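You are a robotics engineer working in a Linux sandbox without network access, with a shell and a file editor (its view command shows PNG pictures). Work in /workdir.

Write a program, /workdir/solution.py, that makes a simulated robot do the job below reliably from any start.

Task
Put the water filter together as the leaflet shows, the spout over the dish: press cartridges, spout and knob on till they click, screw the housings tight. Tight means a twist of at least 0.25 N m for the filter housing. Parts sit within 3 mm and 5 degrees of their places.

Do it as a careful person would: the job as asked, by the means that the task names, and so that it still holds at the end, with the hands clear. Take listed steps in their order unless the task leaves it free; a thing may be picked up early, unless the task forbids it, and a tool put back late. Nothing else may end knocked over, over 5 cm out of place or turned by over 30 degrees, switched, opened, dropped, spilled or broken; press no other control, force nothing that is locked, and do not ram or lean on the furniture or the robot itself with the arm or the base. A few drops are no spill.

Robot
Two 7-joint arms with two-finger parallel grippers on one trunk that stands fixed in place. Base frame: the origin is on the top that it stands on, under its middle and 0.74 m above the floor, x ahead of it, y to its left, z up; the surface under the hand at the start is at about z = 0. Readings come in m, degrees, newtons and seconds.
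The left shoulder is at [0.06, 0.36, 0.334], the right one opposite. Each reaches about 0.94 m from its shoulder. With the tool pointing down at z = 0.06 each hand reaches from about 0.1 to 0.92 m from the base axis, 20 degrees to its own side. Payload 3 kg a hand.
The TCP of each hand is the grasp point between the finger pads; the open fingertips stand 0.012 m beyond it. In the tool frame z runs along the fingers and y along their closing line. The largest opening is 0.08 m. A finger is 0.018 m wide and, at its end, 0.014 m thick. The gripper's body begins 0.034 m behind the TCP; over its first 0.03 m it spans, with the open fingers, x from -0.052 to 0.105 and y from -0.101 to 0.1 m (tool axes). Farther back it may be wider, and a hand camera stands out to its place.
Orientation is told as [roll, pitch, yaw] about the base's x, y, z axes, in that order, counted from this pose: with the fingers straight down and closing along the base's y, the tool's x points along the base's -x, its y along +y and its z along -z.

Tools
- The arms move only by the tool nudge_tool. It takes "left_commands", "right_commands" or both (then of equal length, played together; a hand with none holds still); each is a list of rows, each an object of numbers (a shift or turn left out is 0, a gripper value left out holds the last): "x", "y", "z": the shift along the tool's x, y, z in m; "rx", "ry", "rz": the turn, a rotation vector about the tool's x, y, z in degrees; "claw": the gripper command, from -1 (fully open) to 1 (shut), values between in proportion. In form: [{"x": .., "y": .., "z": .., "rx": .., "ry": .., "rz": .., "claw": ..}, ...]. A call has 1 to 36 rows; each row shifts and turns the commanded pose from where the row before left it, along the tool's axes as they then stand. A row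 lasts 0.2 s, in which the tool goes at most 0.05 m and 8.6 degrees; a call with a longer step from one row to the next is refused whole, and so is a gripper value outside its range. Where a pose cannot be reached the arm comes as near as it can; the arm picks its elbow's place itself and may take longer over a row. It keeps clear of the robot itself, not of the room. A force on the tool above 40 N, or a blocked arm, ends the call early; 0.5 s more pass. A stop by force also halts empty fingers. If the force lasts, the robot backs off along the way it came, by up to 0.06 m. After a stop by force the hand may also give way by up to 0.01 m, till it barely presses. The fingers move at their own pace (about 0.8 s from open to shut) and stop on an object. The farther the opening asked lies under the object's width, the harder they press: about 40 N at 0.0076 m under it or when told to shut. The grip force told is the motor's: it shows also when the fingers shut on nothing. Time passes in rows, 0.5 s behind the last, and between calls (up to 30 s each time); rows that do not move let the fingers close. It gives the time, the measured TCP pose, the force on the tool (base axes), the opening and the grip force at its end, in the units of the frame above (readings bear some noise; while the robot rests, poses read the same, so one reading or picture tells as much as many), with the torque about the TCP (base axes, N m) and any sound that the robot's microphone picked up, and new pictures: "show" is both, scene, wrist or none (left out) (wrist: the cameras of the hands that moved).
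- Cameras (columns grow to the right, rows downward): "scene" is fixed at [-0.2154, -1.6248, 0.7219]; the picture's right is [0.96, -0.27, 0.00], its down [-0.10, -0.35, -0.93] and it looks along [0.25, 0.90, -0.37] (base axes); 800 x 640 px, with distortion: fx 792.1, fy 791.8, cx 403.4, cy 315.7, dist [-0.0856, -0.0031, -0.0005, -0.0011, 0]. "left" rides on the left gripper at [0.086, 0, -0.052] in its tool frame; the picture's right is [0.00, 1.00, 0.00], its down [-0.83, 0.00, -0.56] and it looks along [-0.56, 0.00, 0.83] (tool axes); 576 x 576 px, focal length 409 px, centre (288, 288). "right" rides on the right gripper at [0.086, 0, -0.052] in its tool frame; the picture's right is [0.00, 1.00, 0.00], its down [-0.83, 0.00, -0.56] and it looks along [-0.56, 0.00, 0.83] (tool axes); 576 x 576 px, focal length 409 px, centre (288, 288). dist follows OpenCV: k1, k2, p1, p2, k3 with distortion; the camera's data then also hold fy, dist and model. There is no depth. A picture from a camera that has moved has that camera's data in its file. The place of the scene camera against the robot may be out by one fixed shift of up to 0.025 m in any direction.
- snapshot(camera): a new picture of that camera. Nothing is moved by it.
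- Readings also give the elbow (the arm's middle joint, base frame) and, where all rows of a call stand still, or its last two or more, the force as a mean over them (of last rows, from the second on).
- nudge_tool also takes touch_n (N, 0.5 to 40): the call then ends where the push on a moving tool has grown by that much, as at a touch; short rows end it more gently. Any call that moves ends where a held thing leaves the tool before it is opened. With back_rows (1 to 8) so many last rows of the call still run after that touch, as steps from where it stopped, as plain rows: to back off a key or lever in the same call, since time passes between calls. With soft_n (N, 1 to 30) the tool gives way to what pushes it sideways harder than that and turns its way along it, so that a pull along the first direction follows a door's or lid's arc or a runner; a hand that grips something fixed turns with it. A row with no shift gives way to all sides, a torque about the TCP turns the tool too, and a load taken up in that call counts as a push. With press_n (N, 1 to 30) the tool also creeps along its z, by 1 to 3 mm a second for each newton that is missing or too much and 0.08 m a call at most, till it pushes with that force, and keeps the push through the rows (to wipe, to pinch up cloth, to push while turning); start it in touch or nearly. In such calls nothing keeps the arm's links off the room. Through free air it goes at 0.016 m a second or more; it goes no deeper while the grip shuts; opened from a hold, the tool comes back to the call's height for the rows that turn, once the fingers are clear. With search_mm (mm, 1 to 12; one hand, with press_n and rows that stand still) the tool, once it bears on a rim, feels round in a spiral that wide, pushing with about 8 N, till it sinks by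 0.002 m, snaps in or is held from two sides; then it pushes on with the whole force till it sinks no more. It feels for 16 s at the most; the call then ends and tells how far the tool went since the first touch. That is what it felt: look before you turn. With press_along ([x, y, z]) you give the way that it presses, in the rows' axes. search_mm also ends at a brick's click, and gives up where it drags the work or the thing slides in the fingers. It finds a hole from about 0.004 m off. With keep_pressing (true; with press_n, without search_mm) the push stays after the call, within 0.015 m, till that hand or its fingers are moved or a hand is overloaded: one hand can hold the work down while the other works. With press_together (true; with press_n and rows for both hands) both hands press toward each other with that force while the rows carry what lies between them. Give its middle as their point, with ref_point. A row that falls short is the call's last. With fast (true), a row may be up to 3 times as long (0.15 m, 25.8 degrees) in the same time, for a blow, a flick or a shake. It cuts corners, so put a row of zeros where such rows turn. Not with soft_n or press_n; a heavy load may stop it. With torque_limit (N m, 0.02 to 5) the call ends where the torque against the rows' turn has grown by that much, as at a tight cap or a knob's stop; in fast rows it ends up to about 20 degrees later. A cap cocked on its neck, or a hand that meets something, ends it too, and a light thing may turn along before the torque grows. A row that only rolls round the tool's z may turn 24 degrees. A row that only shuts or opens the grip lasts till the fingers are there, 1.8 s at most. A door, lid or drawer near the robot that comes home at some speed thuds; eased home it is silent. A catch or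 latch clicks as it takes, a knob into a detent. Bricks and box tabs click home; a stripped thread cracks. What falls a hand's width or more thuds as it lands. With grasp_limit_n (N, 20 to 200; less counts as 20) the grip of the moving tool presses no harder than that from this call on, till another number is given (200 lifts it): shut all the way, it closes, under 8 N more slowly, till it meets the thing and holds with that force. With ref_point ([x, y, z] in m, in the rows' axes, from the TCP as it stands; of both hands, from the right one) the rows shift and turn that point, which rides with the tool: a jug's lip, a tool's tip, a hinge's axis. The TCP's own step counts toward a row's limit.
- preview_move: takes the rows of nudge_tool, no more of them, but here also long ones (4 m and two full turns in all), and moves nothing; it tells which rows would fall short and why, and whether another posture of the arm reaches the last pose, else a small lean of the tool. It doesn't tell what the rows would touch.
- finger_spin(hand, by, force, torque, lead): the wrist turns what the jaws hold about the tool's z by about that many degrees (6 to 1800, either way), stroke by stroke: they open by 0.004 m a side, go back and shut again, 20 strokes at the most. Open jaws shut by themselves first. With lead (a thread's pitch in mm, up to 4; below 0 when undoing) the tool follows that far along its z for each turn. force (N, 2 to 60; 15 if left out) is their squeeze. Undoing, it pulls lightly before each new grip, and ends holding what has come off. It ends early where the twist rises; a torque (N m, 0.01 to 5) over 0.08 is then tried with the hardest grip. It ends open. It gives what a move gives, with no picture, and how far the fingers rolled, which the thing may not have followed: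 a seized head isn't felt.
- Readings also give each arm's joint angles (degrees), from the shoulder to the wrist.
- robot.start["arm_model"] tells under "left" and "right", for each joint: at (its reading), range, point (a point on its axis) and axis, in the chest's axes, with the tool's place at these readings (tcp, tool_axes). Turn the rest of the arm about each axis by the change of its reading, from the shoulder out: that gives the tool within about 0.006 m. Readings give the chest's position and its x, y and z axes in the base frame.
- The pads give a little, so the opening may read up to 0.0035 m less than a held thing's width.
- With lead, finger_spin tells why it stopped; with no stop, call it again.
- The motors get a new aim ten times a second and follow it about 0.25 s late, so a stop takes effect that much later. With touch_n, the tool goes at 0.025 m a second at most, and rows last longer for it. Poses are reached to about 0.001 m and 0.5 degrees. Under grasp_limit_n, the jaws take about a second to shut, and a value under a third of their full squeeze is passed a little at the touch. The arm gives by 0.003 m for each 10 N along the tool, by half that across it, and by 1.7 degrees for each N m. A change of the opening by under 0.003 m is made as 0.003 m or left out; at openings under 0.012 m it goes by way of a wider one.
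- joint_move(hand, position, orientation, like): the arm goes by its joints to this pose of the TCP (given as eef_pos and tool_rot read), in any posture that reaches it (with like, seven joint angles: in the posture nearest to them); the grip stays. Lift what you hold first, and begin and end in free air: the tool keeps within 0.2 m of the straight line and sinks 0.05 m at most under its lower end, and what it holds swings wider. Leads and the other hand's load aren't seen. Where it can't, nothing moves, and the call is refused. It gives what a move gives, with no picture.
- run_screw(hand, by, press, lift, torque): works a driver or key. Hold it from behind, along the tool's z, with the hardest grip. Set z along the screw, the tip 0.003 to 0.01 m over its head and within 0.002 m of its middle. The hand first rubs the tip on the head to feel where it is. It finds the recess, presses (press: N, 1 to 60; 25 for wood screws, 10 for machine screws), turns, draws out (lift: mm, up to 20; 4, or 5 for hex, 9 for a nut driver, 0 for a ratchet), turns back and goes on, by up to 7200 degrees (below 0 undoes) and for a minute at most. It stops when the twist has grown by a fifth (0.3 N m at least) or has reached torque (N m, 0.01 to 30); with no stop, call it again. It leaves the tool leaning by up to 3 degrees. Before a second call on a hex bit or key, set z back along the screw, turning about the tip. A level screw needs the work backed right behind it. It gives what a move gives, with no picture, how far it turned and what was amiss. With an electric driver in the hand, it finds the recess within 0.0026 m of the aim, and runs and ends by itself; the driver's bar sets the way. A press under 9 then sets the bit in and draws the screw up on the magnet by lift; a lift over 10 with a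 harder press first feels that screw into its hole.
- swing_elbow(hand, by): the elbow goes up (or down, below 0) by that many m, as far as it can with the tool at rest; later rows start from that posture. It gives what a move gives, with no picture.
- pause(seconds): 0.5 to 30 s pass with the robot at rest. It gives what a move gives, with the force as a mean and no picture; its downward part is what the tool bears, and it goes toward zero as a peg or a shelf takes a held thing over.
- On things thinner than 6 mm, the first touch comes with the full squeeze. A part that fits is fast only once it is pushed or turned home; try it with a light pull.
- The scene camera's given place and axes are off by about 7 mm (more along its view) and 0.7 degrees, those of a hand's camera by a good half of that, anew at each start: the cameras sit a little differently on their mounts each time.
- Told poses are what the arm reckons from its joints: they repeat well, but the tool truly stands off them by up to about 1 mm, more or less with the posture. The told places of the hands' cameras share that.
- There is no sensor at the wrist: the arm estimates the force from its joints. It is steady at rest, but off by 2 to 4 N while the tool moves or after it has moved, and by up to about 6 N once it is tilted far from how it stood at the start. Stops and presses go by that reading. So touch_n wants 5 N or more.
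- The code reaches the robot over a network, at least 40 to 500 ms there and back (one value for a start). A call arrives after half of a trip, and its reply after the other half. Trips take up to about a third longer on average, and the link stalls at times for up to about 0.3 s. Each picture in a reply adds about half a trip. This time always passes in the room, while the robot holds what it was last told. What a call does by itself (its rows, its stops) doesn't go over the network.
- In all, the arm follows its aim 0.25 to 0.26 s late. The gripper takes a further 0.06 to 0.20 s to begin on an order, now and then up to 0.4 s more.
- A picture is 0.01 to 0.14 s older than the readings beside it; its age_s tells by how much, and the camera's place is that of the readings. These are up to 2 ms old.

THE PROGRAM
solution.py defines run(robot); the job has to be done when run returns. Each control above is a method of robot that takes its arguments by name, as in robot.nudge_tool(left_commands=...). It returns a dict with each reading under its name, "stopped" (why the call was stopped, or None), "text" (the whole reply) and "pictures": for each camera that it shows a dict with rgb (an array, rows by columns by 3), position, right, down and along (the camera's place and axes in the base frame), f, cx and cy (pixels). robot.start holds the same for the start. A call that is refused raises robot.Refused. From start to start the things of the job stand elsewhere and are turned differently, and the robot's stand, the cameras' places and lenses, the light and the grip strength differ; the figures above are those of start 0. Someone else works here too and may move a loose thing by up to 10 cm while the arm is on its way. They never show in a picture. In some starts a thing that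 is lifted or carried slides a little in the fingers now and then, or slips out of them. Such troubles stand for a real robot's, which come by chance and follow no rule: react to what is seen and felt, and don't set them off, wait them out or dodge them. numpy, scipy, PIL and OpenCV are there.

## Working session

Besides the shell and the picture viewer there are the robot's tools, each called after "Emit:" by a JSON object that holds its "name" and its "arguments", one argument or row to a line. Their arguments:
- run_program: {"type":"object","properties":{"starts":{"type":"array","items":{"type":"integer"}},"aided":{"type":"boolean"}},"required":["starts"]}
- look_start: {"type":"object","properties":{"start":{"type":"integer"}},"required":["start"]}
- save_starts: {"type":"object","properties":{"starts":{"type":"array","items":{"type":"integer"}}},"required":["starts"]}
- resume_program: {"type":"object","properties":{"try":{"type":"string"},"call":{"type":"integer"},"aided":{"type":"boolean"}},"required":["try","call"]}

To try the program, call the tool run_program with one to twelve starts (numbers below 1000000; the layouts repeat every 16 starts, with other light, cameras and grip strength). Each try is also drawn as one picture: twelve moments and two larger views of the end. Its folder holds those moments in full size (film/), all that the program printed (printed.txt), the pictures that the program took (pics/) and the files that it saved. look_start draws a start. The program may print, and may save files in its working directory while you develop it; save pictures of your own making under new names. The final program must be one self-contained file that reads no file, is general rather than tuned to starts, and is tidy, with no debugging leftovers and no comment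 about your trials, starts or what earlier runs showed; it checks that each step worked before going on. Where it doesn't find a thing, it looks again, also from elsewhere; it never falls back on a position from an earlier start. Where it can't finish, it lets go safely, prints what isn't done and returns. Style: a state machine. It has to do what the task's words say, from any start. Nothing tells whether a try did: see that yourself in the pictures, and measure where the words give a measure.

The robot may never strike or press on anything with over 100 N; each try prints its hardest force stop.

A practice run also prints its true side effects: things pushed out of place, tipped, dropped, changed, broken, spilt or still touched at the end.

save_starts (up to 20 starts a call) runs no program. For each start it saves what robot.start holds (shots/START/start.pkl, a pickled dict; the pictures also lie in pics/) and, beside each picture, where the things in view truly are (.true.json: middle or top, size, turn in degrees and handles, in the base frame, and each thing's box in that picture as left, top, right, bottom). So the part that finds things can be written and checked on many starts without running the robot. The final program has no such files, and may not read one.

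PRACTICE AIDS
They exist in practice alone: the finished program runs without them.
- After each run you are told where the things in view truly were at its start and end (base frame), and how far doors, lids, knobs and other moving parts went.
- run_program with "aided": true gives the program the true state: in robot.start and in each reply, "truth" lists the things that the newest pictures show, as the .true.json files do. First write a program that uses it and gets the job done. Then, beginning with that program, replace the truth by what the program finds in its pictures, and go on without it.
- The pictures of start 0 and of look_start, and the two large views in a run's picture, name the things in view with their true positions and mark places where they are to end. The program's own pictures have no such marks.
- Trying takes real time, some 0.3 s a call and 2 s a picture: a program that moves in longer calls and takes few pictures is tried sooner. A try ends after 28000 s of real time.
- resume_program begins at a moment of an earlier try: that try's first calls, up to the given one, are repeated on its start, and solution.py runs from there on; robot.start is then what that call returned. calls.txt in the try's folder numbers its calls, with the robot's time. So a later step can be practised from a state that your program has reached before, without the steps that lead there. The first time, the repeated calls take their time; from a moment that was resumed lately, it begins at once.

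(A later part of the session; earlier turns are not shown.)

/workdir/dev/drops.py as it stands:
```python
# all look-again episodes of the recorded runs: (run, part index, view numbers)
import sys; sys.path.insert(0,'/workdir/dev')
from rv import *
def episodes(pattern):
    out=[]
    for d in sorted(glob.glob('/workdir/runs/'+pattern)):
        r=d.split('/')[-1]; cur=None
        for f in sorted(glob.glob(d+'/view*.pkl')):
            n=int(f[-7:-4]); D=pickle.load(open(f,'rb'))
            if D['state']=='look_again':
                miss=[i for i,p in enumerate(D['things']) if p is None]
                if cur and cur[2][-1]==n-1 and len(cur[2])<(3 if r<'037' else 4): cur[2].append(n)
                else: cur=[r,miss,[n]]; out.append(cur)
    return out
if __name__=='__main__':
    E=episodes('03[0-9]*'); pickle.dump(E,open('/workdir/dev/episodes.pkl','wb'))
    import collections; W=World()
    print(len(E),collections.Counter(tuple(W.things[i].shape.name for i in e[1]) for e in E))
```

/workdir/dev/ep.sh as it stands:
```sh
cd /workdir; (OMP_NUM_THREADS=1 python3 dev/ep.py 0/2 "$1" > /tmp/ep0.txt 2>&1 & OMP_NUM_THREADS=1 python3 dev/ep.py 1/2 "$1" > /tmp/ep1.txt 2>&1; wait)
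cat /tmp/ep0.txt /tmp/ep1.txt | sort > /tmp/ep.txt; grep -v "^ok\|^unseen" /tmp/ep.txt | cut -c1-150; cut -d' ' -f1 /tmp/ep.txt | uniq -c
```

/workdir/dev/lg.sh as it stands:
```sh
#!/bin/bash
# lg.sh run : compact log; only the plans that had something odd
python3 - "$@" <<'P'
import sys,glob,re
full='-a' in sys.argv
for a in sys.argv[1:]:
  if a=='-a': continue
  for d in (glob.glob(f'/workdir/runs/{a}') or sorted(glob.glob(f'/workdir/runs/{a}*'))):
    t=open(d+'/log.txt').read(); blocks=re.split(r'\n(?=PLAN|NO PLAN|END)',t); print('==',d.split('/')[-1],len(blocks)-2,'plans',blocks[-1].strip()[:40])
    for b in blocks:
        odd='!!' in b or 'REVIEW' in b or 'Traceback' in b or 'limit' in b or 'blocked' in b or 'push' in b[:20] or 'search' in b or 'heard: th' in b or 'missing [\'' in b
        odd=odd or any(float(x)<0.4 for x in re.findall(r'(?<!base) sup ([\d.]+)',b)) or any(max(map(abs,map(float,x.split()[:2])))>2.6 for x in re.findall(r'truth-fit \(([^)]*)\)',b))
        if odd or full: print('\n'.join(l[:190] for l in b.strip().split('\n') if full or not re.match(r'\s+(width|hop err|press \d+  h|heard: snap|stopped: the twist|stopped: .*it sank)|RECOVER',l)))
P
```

```bash
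cd /workdir; cat src/60_arm.py src/62_routes.py; cat dev/build.sh dev/hooks.py
```

```text
# ---------------------------------------------------------------------------
# One arm: its body, its readings and its moves.
# ---------------------------------------------------------------------------
class Halt(Exception):
    """A move didn't go as planned; the text tells how."""


PALM = np.vstack([
    balls_at((-0.012, 0.012), np.linspace(-0.095, 0.095, 11), -0.042, 0.011),
    balls_at(0, np.linspace(-0.08, 0.08, 5), -0.075, 0.031), balls_at(0, (-0.065, 0.065), -0.128, 0.034),
    [(-0.04, 0, -0.064, 0.022), (0.094, 0, -0.064, 0.026), (0.06, 0, -0.08, 0.015)],
    balls_at(0, 0, (-0.13, -0.17, -0.21, -0.25), 0.05)])
FINGER_BALLS = np.vstack([
    balls_at((-0.008, 0.008), (0.001, 0.013), 0.011, 0.001), balls_at((-0.004, 0.004), (0.005, 0.009), 0.006, 0.005),
    [(0, 0.007, -0.003, 0.009), (0, 0.01, -0.014, 0.01), (0, 0.014, -0.026, 0.013)]])
# The right arm's links; the left arm is its mirror image.
LINK_BALLS = {
    2: np.array([(0, 0, -0.1, 0.065), (0.0825, 0.055, 0, 0.065), (0.0825, -0.055, 0, 0.065)]),
    3: np.array([(-0.0825, 0.09, 0, 0.065)]),
    4: np.array([(0, 0, -0.23, 0.065), (0, 0.05, -0.16, 0.05), (0, 0.08, -0.08, 0.04), (0, 0.07, 0, 0.055)]),
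    5: np.array([(0, 0, 0, 0.058), (0.05, 0.01, 0, 0.055)])}
# How far these points of the hand stay from the middle of an arm's column.
BODY_GUARD = np.vstack([balls_at(0, (-0.055, 0, 0.055), -0.055, 0.157), balls_at(0, 0, (-0.14, -0.2), 0.16),
                        balls_at(0.086, 0, -0.052, 0.118)])


def near_body(tools):
    """Whether the hand is nearer to an arm's column than the robot allows."""
    points = carry(tools, BODY_GUARD[:, :3])
    return ((length(from_column(points)) < BODY_GUARD[:, 3]) & (points[..., 2] < 0.45)).any(-1)


def hand_balls(width):
    finger = FINGER_BALLS + [0, width / 2, 0, 0]
    return np.vstack([finger, finger * [1, -1, 1, 1], PALM])


def tips_height(tools, width):
    balls = carry_balls(tools, hand_balls(width)[:-len(PALM)])
    return (balls[..., 2] - balls[..., 3]).min(-1)


class Arm:
    def __init__(self, robot, hand):
        self.robot, self.hand, self.side = robot, hand, 1 if hand == "left" else -1
        self.chain = Chain(robot.start["arm_model"][hand], np.array(robot.start["chest position"]))
        self.camera, self.clicked, self.stuck = Camera(), False, False
        self.park = shift(0.25, 0.72 * self.side, 0.46) @ turn(2, 50 * self.side) @ TOOL_DOWN
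        self.read(robot.start)

    def read(self, reply):
        rotation = Rotation.from_euler("xyz", reply[f"{self.hand}_tool_rot"], degrees=True).as_matrix()
        self.pose = make_pose(reply[f"{self.hand}_eef_pos"], rotation) @ TOOL_DOWN
        self.posture = self.chain.posture(np.array(reply[f"{self.hand}_joint angles"]))
        self.width = reply[f"{self.hand}_width"]
        heard = reply.get("text", "").partition("heard:")[2].partition("\n")[0]
        if "snap" in heard or "pop" in heard:
            self.clicked = heard.rfind("snap") > heard.rfind("pop")
        return reply

    @property
    def parked(self):
        return length(origin(self.pose) - origin(self.park)) < 0.05

    def easiest(self, pose):
        postures = self.chain.solve(pose)
        return postures[self.chain.strain(postures).argmin()]

    def link_balls(self, postures):
        frames = self.chain.frames(postures)
        return np.concatenate([carry_balls(frames[..., i, :, :], balls * [1, 1 if i % 2 else -self.side, 1, 1])
                               for i, balls in LINK_BALLS.items()], -2)

    def rows(self, poses):
        steps = invert(np.concatenate([self.pose[None], poses[:-1]])) @ poses
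        numbers = np.hstack([origin(steps), np.degrees(turn_between(np.eye(4), steps))])
        return [dict(zip(("x", "y", "z", "rx", "ry", "rz"), row)) for row in numbers.tolist()]

    def nudge(self, rows, **options):
        return self.read(self.robot.nudge_tool(**{f"{self.hand}_commands": rows}, **options))

    def in_reach(self, poses, *onward):
        """Asks the robot whether the arm can follow the poses without meeting its own body."""
        marks = np.unique(np.linspace(0, len(poses) - 1, 24).round().astype(int))
        reply = self.robot.preview_move(**{f"{self.hand}_commands": self.rows(np.array([*poses[marks], *onward]))})
        return "every row is in reach" in reply["text"]

    def travel(self, poses, exactly=True):
        rows = self.rows(np.concatenate([line(self.pose, poses[0], 0.048, 8.4), poses[1:]])) + [{}, {}]
        for first in range(0, len(rows), 36):
            reply = self.nudge(rows[first:first + 36])
            if reply["stopped"]:
                raise Halt(reply["stopped"])
        if exactly and differ(self.pose, poses[-1], 0.012, 3.5):
            raise Halt("the arm fell short")

    def go(self, pose, step=0.03):
        self.travel(line(self.pose, pose, step))

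    def rise(self, height):
        self.go(moved(self.pose, height * UP))

    def follow(self, route, *onward):
        """Takes the route, after making sure that the arm can go on to the poses behind it."""
        for leg in route.legs:
            last = leg is route.legs[-1]
            if last and route.hop is not None:
                stages = math.ceil(np.abs(route.hop - self.posture).max())
                for posture in np.linspace(self.posture, route.hop, stages + 1)[1:]:
                    self.hop(posture)
            if not self.in_reach(leg, *onward * last):
                raise Halt("the way is out of reach")
            self.travel(leg)

    def hop(self, posture):
        """Changes to another posture, high above the table."""
        pose = self.chain.tool(posture)
        angles = Rotation.from_matrix((pose @ TOOL_DOWN)[:3, :3]).as_euler("xyz", degrees=True)
        reply = self.robot.joint_move(hand=self.hand, position=origin(pose).tolist(), orientation=angles.tolist(),
                                      like=self.chain.readings(posture).tolist())
        if self.read(reply)["stopped"]:
            raise Halt(reply["stopped"])

    def feel(self, pose, step=0.01, force=7):
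        """Moves to the pose or until the hand meets something. Returns how far it fell short."""
        step = max(step, length(origin(pose) - origin(self.pose)) / 30)
        self.nudge(self.rows(line(self.pose, pose, step)), touch_n=force)
        return float(length(origin(pose) - origin(self.pose)))

    def press(self, force, **options):
        """Presses straight down, then takes most of the strain off the arm again."""
        self.nudge([{}] * 8, press_n=force, press_along=(-UP @ self.pose[:3, :3]).tolist(), **options)
        if not options:
            self.nudge(self.rows(moved(self.pose, 0.0002 * force * UP)[None]))

    def twist(self, degrees, torque):
        """Turns a housing along its thread. Returns how far, and whether it stopped at that torque."""
        lead = math.copysign(3, degrees)
        text = self.read(self.robot.finger_spin(hand=self.hand, by=degrees, force=15, torque=torque, lead=lead))["text"]
        return float(text.partition("fingers rolled:")[2].split()[0]), "rose to the torque" in text

    def grip(self, width, seconds=0.2):
        """Opens or shuts the fingers, and waits so long."""
        self.nudge([{"claw": float(np.clip(1 - width / 0.04, -1, 1))}] + [{}] * round(seconds / 0.2))

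    def holds(self, width):
        return self.width > 0.002 and abs(self.width - width) < 0.0045

    def look(self):
        picture = self.robot.snapshot(camera=self.hand)["pictures"][self.hand]
        return View(picture, self.camera, self.pose, self.width)
# ---------------------------------------------------------------------------
# Routes: up, round the shoulder and down again, as low as is safe.
# ---------------------------------------------------------------------------
LEVELS = (0.0, 0.16, 0.24, 0.33, 0.43)
APPROACH, RETREAT = 0.06, 0.05


@dataclass
class Route:
    """Legs are rows of poses. A posture between two legs is taken by a move of the joints."""
    legs: list
    posture: np.ndarray
    cost: float
    hop: np.ndarray = None


def backed(tool, distance):
    return tool @ shift(z=-distance)


def raised(pose, level):
    return moved(pose, np.maximum(0.0, level - pose[..., 2, 3:]) * UP)


def in_the_open(pose, level):
    """The pose raised to the level, and drawn away from a shoulder that it is near and from the trunk."""
    wrist = (origin(pose) - 0.1 * pose[..., :3, 2]) * [1, 1, 0]
    away = from_column(wrist)
    aside = np.maximum(0.0, 0.3 - length(away))[..., None] * unit(unit(away) + [0.5, 0, 0])
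    forward = np.maximum(0.0, 0.18 - length(wrist + aside))[..., None] * [1, 0, 0]
    return moved(raised(pose, level), aside + 2 * forward)


def heading_and_lean(pose):
    rotation = Rotation.from_matrix((pose @ TOOL_DOWN)[:3, :3])
    heading = 2 * math.atan2(*rotation.as_quat()[2:])
    return heading, (Rotation.from_rotvec(-heading * UP) * rotation).as_rotvec()


def arc(start, end, centre, swing, count):
    """Poses that go round the centre while the tool's heading changes by the swing."""
    share = np.linspace(0, 1, count + 1)[1:]
    first, last = (complex(*(origin(pose) - centre)[:2]) for pose in (start, end))
    radius, angle = abs(first) + share * (abs(last) - abs(first)), np.angle(first) + share * np.angle(last / first)
    (heading, lean), (_, last_lean) = heading_and_lean(start), heading_and_lean(end)
    leans = Rotation.from_rotvec(lean + share[:, None] * (last_lean - lean)).as_matrix()
    places = shift(centre[0] + radius * np.cos(angle), centre[1] + radius * np.sin(angle),
                   start[2, 3] + share * (end[2, 3] - start[2, 3]))
    return places @ spin(2, heading + share * swing) @ make_pose(np.zeros((count, 3)), leans) @ TOOL_DOWN


def straight(start, end, count):
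    return moved(start, np.linspace(0, 1, count + 1)[1:, None] * (origin(end) - origin(start)))


def detours(pose):
    """The shifts that a way from this pose may begin with: none, or out from under the shoulders."""
    if pose[0, 3] > 0.3 or pose[2, 3] > 0.25:
        return [np.zeros(3)]
    ahead = unit([0.4, 0, 0] - origin(pose) * [1, 1, 0])
    return [distance * ahead + rise * UP for distance, rise in ((0, 0), (0.08, 0.015), (0.15, 0.03), (0.1, 0.12))]


def way_up(pose, level, detour):
    """Eleven poses from this one up into the open."""
    corner = moved(pose, detour)
    return np.concatenate([[pose], straight(pose, corner, 3), straight(corner, in_the_open(corner, level), 7)])


def thinned(poses):
    """As few of the poses behind the first as the longest rows allow."""
    kept = [poses[0]]
    for before, pose, following in zip(poses, poses[1:], poses[2:]):
        bends = length(unit(origin(following) - origin(pose)) - unit(origin(pose) - origin(before))) > 0.3
        if bends or differ(kept[-1], following, 0.046, 8):
            kept.append(pose)
    return polyline(kept + [poses[-1]], 0.047, 8.2)


def follow_clear(arm, posture, paths, balls, solids, margins, wanted=-1.0):
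    """Follows each path from the posture.

    Returns the postures and a cost: infinite where the arm leaves its range or comes
    nearer to the solids than the margins, else growing as it comes nearer than is wanted.
    """
    postures = arm.chain.follow(np.broadcast_to(posture, paths.shape[:-3] + (7,)), paths)
    slack = arm.chain.slack(postures).min(-1)
    good = (slack > min(3.0, arm.chain.slack(np.asarray(posture)).min() - 1)) & (postures[..., 3].max(-1) < -0.5)
    good &= ~near_body(paths[:, 2:]).any(-1)
    costs = np.full(len(paths), np.inf)
    if good.any():
        gaps = clearance(solids, carry_balls(paths[good], balls)).min(-1)
        link_gaps = clearance(solids, arm.link_balls(postures[good])).min(-1)
        clear = (gaps > margins) & (link_gaps > np.minimum(link_gaps[:, :1] - 0.005, 0))
        costs[good] = np.where(clear, 60 * np.maximum(wanted - np.minimum(gaps, link_gaps), 0), np.inf).sum(-1)
    return postures, costs


def find_route(arm, start, posture, entry, end, balls, solids):
    """A way from the start to the entry from which the arm can go on straight to the end, or None."""
    shortest = wrap(heading_and_lean(entry)[0] - heading_and_lean(start)[0])
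    first_gap = clearance(solids, carry_balls(start, balls)).min()
    levels = [level for level in LEVELS if level == 0 or level > min(start[2, 3], entry[2, 3])]
    onward = np.concatenate([straight(entry, end, 3), straight(end, backed(end, RETREAT), 2)])
    sidesteps = list(itertools.product(detours(start), detours(entry)))
    swings = shortest, shortest - math.copysign(2 * np.pi, shortest)
    for group, swing in itertools.product(filter(None, (sidesteps[:1], sidesteps[1:])), swings):
        choices = [(level, *pair) for level in levels for pair in group]
        count = 3 + math.ceil(max(abs(swing) / 0.12, length(origin(entry) - origin(start)) / 0.025,
                                  length(turn_between(start, entry)) / 0.1))
        ends = [(way_up(start, level, out), way_up(entry, level, back)) for level, out, back in choices]
        paths = np.array([[*up[1:], *arc(up[-1], down[-1], arm.chain.shoulder, swing, count), *down[-2::-1], *onward]
                          for up, down in ends])
        margins = np.repeat([min(first_gap, 0) - 0.002, 0.002, 0, -1], [10, count, 10, 5])
        wanted = np.repeat([-1, 0.02, -1], [10, count, 15])
        postures, costs = follow_clear(arm, posture, paths, balls, solids, margins, wanted)
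        costs += arm.chain.strain(postures[:, -5:]).max(1) + 0.15 * abs(swing)
        costs += [2 * (level + length(out) + length(back)) for level, out, back in choices]
        best = costs.argmin()
        if np.isfinite(costs[best]):
            return Route([thinned(np.concatenate([[start], paths[best, :-5]]))], postures[best, -3], costs[best])
    return None


def find_hop(arm, start, posture, entry, end, balls, solids):
    """A way that takes the best posture for the end high above the table, or None."""
    first_gap = clearance(solids, carry_balls(start, balls)).min()
    ups = np.stack([way_up(start, level, detour) for level in LEVELS[:2:-1] for detour in detours(start)])
    rises, blocked = follow_clear(arm, posture, ups[:, 1:], balls, solids, min(first_gap, 0) - 0.002)
    if blocked.all():
        return None
    up, risen = ups[blocked.argmin()], rises[blocked.argmin(), -1]
    postures = arm.chain.solve(end)
    clear = clearance(solids, arm.link_balls(np.nan_to_num(postures))).min(-1) > 0
    strains = np.where(clear, arm.chain.strain(postures), np.inf)
    best = np.argsort(strains)[:min(12, np.isfinite(strains).sum())]
    for detour in detours(entry) if len(best) else ():
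        down = way_up(entry, LEVELS[-1], detour)
        back = np.concatenate([[end, backed(end, RETREAT), end], straight(end, entry, 3), down[1:]])
        margins = np.repeat([-1, 0], [6, 10])
        tops, blocked = follow_clear(arm, postures[best], np.stack([back] * len(best)), balls, solids, margins)
        for i in np.flatnonzero(blocked == 0):
            swing = np.linspace(risen, tops[i, -1], 24)
            tools = arm.chain.tool(swing)
            gaps = clearance(solids, np.concatenate([carry_balls(tools, balls), arm.link_balls(swing)[:, 4:]], 1))
            if gaps.min() > 0.025 and not near_body(tools).any():
                return Route([thinned(up), thinned(down[::-1])], postures[best[i]], strains[best[i]] + 2, tops[i, -1])
    return None
#!/bin/bash
# build.sh [final | extra dev files...]
cd /workdir; python3 - "$@" <<'P'
import glob,sys
parts=[open(f).read().rstrip('\n')+'\n' for f in sorted(glob.glob('src/*.py'))]
if 'final' not in sys.argv: parts+=[open(f).read() for f in ['dev/hooks.py']+sys.argv[1:]]
open('solution.py','w').write('\n\n'.join(parts))
P
python3 -m py_compile solution.py
# ---- development hooks ----
import pickle, time, traceback, builtins
_log=open('log.txt','w'); _J={'n':0,'clock':0,'calls':0,'truth':None,'state':''}
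def LOG(*a): _log.write(' '.join(str(x) for x in a)+'\n'); _log.flush()
def mm(v): return '('+' '.join('%.1f'%x for x in np.ravel(v)*1000)+')'
np.set_printoptions(suppress=True)
MOST_SETBACKS=20
def print(*a): LOG('!!',*a)
_read=Arm.read
def read(self,reply):
    _J['clock']=reply.get('clock',0); t=reply.get('text','')
    if reply.get('stopped') and 'as much as was asked' not in reply['stopped']: LOG('   stopped:',reply['stopped'][:160])
    if 'heard' in t: LOG('   '+t[t.index('heard'):].split('\n')[0][:80])
    _J['last']=reply
    return _read(self,reply)
Arm.read=read
def look(self):
    r=self.robot.snapshot(camera=self.hand); p=r['pictures'][self.hand]; v=View(p,self.camera,self.pose,self.width); v.n=_J['n']=_J['n']+1
    job=_J['job']; T=r.get('truth'); _J['truth']=T['things'] if isinstance(T,dict) else T
    pickle.dump(dict(pic={**p,'rgb':cv2.imencode('.png',np.asarray(p['rgb'],np.uint8))[1]},hand=self.hand,tool=self.pose,width=self.width,error=self.camera.error,state=_J['state'],
        things=[t.pose for t in job.world.things],seats=[None if t.seat is None else job.world.seats.index(t.seat) for t in job.world.things],hold=job.hold,place=job.place,
        part=job.plan and job.world.things.index(job.plan.part),truth=_J['truth'],arms=[(a.pose,a.posture) for a in job.arms]),open('view%03d.pkl'%v.n,'wb'))
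    return v
Arm.look=look
_fit=fit
def fit(shape,pose,views,solids,freedom,frame=None,search=0.006):
    out,sup=_fit(shape,pose,views,solids,freedom,frame,search)
    if _J['state']=='align':
        F=np.eye(4) if frame is None else frame; c=lambda P: carry(P,shape.middle[None])[0]; tr=''
        if _J['truth'] and shape is not BASE:
            t=min(_J['truth'],key=lambda t: length(np.array(t['centre'])-c(out))); tr='truth-fit '+mm(np.array(t['centre'])-c(out))
        if shape is not BASE or sup<0.6 or length(c(out)-c(pose))>0.0008: LOG('   v%s fit %s d%s rot%s sup %.2f'%(views[0].n if views else '-',shape.name[:5],mm((c(out)-c(pose))@F[:3,:3]),np.degrees(Rotation.from_matrix(F[:3,:3].T@out[:3,:3]@pose[:3,:3].T@F[:3,:3]).as_rotvec()).round().astype(int),sup),tr)
    return out,sup
def _wrap(cls,name,after):
    f=getattr(cls,name)
    def g(self,*a,**k):
        r=f(self,*a,**k); after(self,r,*a,**k); return r
    setattr(cls,name,g)
_wrap(Arm,'feel',lambda s,r,pose,*a,**k: LOG('   feel off',mm(origin(s.pose)-origin(pose))) if _J['state']!='approach' and not (_J['state'] in('fit','set_down') and pose[2,3]-_J['job'].goal[2,3]>0.015) or r>0.002 else None)
_wrap(Arm,'press',lambda s,r,f,**k: LOG('   press',f,k or '','h %.1f'%(1000*_J['job'].height()),_J['last']['text'].partition('since the first')[2].split('\n')[0] if k else ''))
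_wrap(Arm,"grip",lambda s,r,w,*a: LOG('   width %.4f'%s.width) if w==0 else None)
_wrap(Arm,'hop',lambda s,r,q: LOG('   hop err' if np.abs(s.posture-q).max()<0.1 else '!! hop off',np.degrees(np.abs(s.posture-q)).max().round()))
_hop=Arm.hop
def _h(s,q):
    try: _hop(s,q)
    except s.robot.Refused: LOG('   hop refused',s.hand,np.degrees(s.posture).round(),np.degrees(q).round(),origin(s.pose).round(2),origin(s.chain.tool(q)).round(2)); raise
Arm.hop=_h
_wrap(World,'orient',lambda s,r,p,v: LOG('   orient %s %.2f'%(p.shape.name[:5],r)) if p.shape not in(RING,SPOUT) and r<1 and (len(v)==1 or abs(r)<1) else None)
_wrap(Arm,'twist',lambda s,r,*a: LOG('   screwed',a,r,'h %.1f'%(1000*_J['job'].height()),[l for l in _J['last']['text'].split('\n') if 'roll' in l or 'twist' in l][:1]))
def _settled(s,r,thing,pose,views,state='check'):
    if _J['state']!=state: return
    c=lambda P: carry(P,thing.shape.middle[None])[0]; tr=''
    if _J['truth']: tr='truth-fit '+mm(min((np.array(t['centre'])-c(r[0]) for t in _J['truth']),key=length))
    LOG('   v%d %s d%s turn %.0f sup %.2f'%(views[0].n,state[:5],mm(c(r[0])-c(pose)),np.degrees(np.arccos(np.clip(r[0][:3,2]@pose[:3,2],-1,1))),r[1]),tr)
def _seatfit(s,r,thing,pose,views,freedom=None,**k):
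    if freedom is ON_A_SEAT and (_J['state'] in('check','review') or r[1]>0.35 and thing.shape is not SPOUT or r[1]>0.45):
        LOG('   v%d seatfit %s %s d%s turn %.1f s %.2f'%(views[0].n if views else 0,_J['state'],thing.shape.name[:5],mm(origin(r[0])-origin(pose)),np.degrees(length(turn_between(pose,r[0]))),r[1]))
_wrap(World,'fit',_seatfit)
_wrap(World,'settle',_settled); _wrap(World,'refit',lambda *a: _settled(*a,'approach'))
def _plan(s,p):
    if p is None: return LOG('NO PLAN')
    d='%s %s at %s'%(p.arm.hand,p.part.shape.name,p.part.middle.round(3))
    if isinstance(p,Tamp): LOG('PLAN %.0fs tamp'%_J['clock'],d)
    elif isinstance(p,Push): LOG('PLAN %.0fs push'%_J['clock'],d,p.offset.round(3),p.tool[:3,2].round(2))
    else: LOG('PLAN %.0fs'%_J['clock'],d,'grip z%.0f tilt %.0f'%(p.grip.tool[2,3]*1000,math.degrees(math.acos(np.clip(-p.grip.tool[2,2],-1,1)))),'-> seat' if p.target.seat else '-> up' if upright(p.target.places[0]) else '-> lie')
_wrap(Planner,'next_plan',_plan)
def _surveyed(s,r):
    LOG('SURVEYED',[x.shape.name[:5] for x in s.world.seats[3:6]],'missing',[t.shape.name for t in s.world.things if t.pose is None],'base',None if s.world.base.pose is None else mm(origin(s.world.base.pose)),[mm(origin(a.camera.error)) for a in s.arms])
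_wrap(Job,'survey',_surveyed)
def _sb(s,r,trouble,state):
    if not isinstance(trouble,(str,Halt,s.robot.Refused)): LOG(traceback.format_exc()); builtins.print('ERROR',repr(trouble))
    if s.arm and _J['state']!='check': LOG('   (v%d in %s)'%(s.arm.look().n,_J['state']))
_wrap(Job,'setback',_sb)
def in_reach(self,poses,*onward):
    marks=np.unique(np.linspace(0,len(poses)-1,24).round().astype(int)); P=np.array([*poses[marks],*onward])
    t=self.robot.preview_move(**{f"{self.hand}_commands":self.rows(P)})['text']
    if 'every row is in reach' in t: return True
    _J['pv']=_J.get('pv',0)+1; pickle.dump((self.hand,self.posture,P,t),open('preview%d.pkl'%_J['pv'],'wb'))
    LOG('   preview',_J['pv'],'of',len(P),t[:230].replace('\n',' ')); return False
Arm.in_reach=in_reach
for _s in State:
    if _s is not State.END:
        def _mk(name,f):
            def g(self):
                _J['state']=name
                if name in('recover','look_again','leave','survey'): LOG(name.upper())
                return f(self)
            return g
        setattr(Job,_s.name.lower(),_mk(_s.name.lower(),getattr(Job,_s.name.lower())))
def run(robot):
    _J['job']=job=Job(robot); t=time.time(); pickle.dump({k:v for k,v in robot.start.items() if k!='pictures'},open('start.pkl','wb'))
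    try: job.run()
    except Exception: LOG(traceback.format_exc()); builtins.print('CRASH',traceback.format_exc()[-300:])
    builtins.print('setbacks',job.setbacks,'open',len(job.world.open_seats()))
    LOG('END clock %.0f real %.0f'%(_J['clock'],time.time()-t))
```

```bash
cd /workdir; while [ ! -f /tmp/bash_jobs.1000/2daab474726b/rc ]; do sleep 5; done; cat /tmp/f0.txt /tmp/f1.txt | sort
```

```text
032_start48 65s low 0.80 dish 
032_start49 62s low 0.88 dish 
032_start50 74s low 0.98 dish 
032_start51 56s low 0.90 dish 
032_start53 65s low 0.88 dish spout 4mm 0deg
032_start55 56s low 0.79 dish 
032_start56 63s low 0.81 dish 
032_start58 58s low 0.99 dish 
032_start59 67s low 0.98 dish 
032_start60 62s low 0.81 dish 
032_start61 60s low 0.87 dish 
032_start63 70s low 0.83 dish 
035_start80 64s low 0.86 dish 
035_start81 62s low 0.91 dish 
035_start82 70s low 0.91 dish 
035_start83 55s low 0.91 dish 
035_start84 61s low 0.74 dish 
035_start86 57s low 0.94 dish 
035_start87 59s low 0.87 dish spout 0mm 6deg
035_start88 60s low 0.84 dish 
035_start89 62s low 0.78 dish 
035_start90 58s low 1.03 spout 
035_start91 62s low 1.02 dish 
035_start92 69s low 0.91 dish dish 5mm 0deg
```

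```bash
cd /workdir; cp -r src keep/src_037; python3 dev/drops.py > /tmp/drops.txt 2>&1; tail -3 /tmp/drops.txt; time bash dev/ep.sh "03[0-5]"
```

```text
236 Counter({('housing',): 75, ('dish',): 37, ('white cartridge',): 32, ('green cartridge',): 29, ('black cartridge',): 22, ('seal ring',): 21, ('spout',): 18, ('knob',): 2})
NONE 035_start81 103 spout m 0.28 0.35 0.26 0.31 0.50 | 0 [([0.559, -0.477, 0.01], 94)] 14s
NONE 035_start88 155 dish m 0.40 0.23 0.39 0.01 -0.05 | 0 [([0.158, -0.187, 0.028], 90)] 10s
NONE 035_start88 91 dish m 0.21 0.26 0.06 -0.00 0.00 | 0 [([0.158, -0.187, 0.028], 90)] 15s
      3 NONE
    128 ok
real	4m5.401s
user	7m18.900s
sys	0m2.794s
```

```bash
cd /workdir; cat dev/epv.py; cat dev/rv.py; bash dev/lg.sh 035_start81 | tail -40
```

```text
import sys; sys.path.insert(0,'/workdir/dev')
from ep import *
E=pickle.load(open('/workdir/dev/episodes.pkl','rb')); ims=[]
for a in sys.argv[1:]:
    r,n=a.split(':'); e=[e for e in E if e[0]==r and e[2][0]==int(n)][0]
    W,views,out,_=replay(*e)
    for v in views:
        im=v.rgb[...,::-1].copy()
        for o,i in zip(out,e[1]):
            if o[4] is not None: dots(v,W.things[i].shape,o[4],[],im)
            for x in o[3]: cv2.circle(im,tuple(v.project(np.array([x['centre']]))[0].round().astype(int).clip(-999,9999)),5,(255,0,255),2)
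        cv2.putText(im,a,(5,20),0,0.6,(0,0,255),2); ims.append(im)
    ims+=[np.zeros_like(ims[0])]*(-len(ims)%3)
tile(ims,3)
import sys; sys.path.insert(0,'/workdir/dev')
from lib import *
import pickle
def rundir(r): return sorted(glob.glob(f'/workdir/runs/{r}*'),key=len)[0]
def getview(r,n):
    d=pickle.load(open(rundir(r)+'/view%03d.pkl'%n,'rb')); p=dict(d['pic']); p['rgb']=cv2.imdecode(p['rgb'],cv2.IMREAD_COLOR)
    c=Camera(); c.error=d['error']; c.calibrated=True; v=View(p,c,d['tool'],d['width']); v.d=d
    W=World()
    for t,P,k in zip(W.things,d['things'],d['seats']): t.put(P); t.seat=None if k is None else W.seats[k]
    part=None if d['part'] is None else W.things[d['part']]
    if d['hold'] is not None: part.put(d['tool']@invert(d['hold']))
    return v,W,part
def getplanner(r,n):
    v,W,part=getview(r,n)
    class R: start=pickle.load(open(rundir(r)+'/start.pkl','rb'))
    arms=[Arm(R,h) for h in('left','right')]
    for a,(p,q) in zip(arms,v.d['arms']): a.pose,a.posture=p,q
    return v,W,part,arms,Planner(W,arms)
def dots(v,shape,pose,solids,im,col=(0,255,255)):
    for q in visible_outline(v,shape,pose,solids)[1]: cv2.circle(im,tuple(np.round(q*16).astype(int)),12,col,-1,cv2.LINE_AA,4)
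if __name__=='__main__':
    ims=[]
    for a in sys.argv[2:]:
        r,n=a.split(':') if ':' in a else (sys.argv[1],a); v,W,part=getview(r,int(n)); im=v.rgb[...,::-1].copy()
        if part is not None and part.pose is not None: dots(v,part.shape,part.pose,W.solids(part),im)
        im=cv2.flip(im,-1) if 0 else im; cv2.putText(im,n+' '+v.d['state'],(5,20),0,0.7,(0,0,255),2); ims.append(im)
    tile(ims,3 if len(ims)!=4 else 2)
PLAN 1274s left spout at [ 0.444 -0.26   0.015] grip z105 tilt 70 -> up
   v101 appro d(-0.3 0.0 -0.0) turn 0 sup 0.58 truth-fit (-2.5 1.4 0.9)
   stopped: stopped in row 3 (left hand): the held thing left the tool; the commanded pose is now the measured one
   heard: thud
!! Setback: stopped in row 3 (left hand): the held thing left the tool; the commanded pose is now the measured one
   (v102 in carry)
   feel off (0.0 0.0 0.0)
LOOK_AGAIN
PLAN 1333s right spout at [ 0.513 -0.467  0.008] grip z90 tilt 80 -> up
   v106 appro d(1.0 5.4 0.0) turn 0 sup 0.48 truth-fit (44.8 -15.8 1.7)
   v107 fit spout d(1.6 0.7 -1.0) rot[0 1 0] sup 0.30 truth-fit (47.4 1.1 3.7)
   feel off (-0.6 -0.4 0.7)
   v108 check d(0.3 2.1 -0.0) turn 0 sup 0.54 truth-fit (47.5 -0.2 -0.2)
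PLAN 1368s right spout at [ 0.507 -0.388  0.075] grip z125 tilt 0 -> seat
   v109 appro d(-0.6 -2.1 -0.0) turn 0 sup 0.33 truth-fit (48.0 1.9 -0.2)
   v110 fit spout d(0.7 0.4 0.2) rot[0 0 0] sup 0.45 truth-fit (47.1 -3.4 1.4)
   feel off (-0.3 0.1 2.5)
   stopped: stopped in row 3 (right hand): the force on the tool passed its limit at 40 N (the readings are from after the stop); the commanded pose is now the measured one
   v111 seatfit check spout d(1.9 -2.8 4.1) turn 1.5 s 0.31
   v112 seatfit check spout d(1.1 0.4 -0.6) turn 4.0 s 0.43
PLAN 1417s right knob at [0.274 0.018 0.013] grip z19 tilt 10 -> seat
   v114 appro d(0.2 0.8 0.0) turn 0 sup 0.71 truth-fit (0.3 -0.6 -0.0)
   stopped: stopped in row 7 (right hand): the held thing left the tool; the commanded pose is now the measured one
!! Setback: stopped in row 7 (right hand): the held thing left the tool; the commanded pose is now the measured one
   (v115 in grasp)
   feel off (0.0 0.1 0.3)
LOOK_AGAIN
PLAN 1457s right knob at [0.267 0.034 0.013] grip z19 tilt 10 -> seat
   v119 appro d(-0.6 -0.4 -0.0) turn 0 sup 0.99 truth-fit (0.8 0.6 -0.0)
   stopped: stopped in row 34 (right hand): the force on the tool passed its limit at 40 N (the readings are from after the stop); the commanded pose is now the measured on
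!! Setback: stopped in row 34 (right hand): the force on the tool passed its limit at 40 N (the readings are from after the stop); the commanded pose is now the measured one
   (v120 in carry)
   feel off (-0.1 0.6 0.2)
   v121 fit knob d(0.5 -0.1 7.0) rot[0 1 0] sup 0.89 truth-fit (-0.4 -0.4 -1.0)
   feel off (-0.2 0.1 4.4)
   v122 seatfit check knob d(0.1 0.6 0.3) turn 0.4 s 0.80
   v123 seatfit review knob d(0.5 0.1 -1.1) turn 0.5 s 0.77
   v123 seatfit review dish d(0.3 -0.6 -0.2) turn 0.1 s 0.84
   v123 seatfit review spout d(0.3 0.1 -0.6) turn 0.6 s 0.43
LEAVE
```

```bash
cd /workdir; OMP_NUM_THREADS=1 python3 dev/epv.py 035_start81:103 035_start88:91
```

```text
(no output)
```

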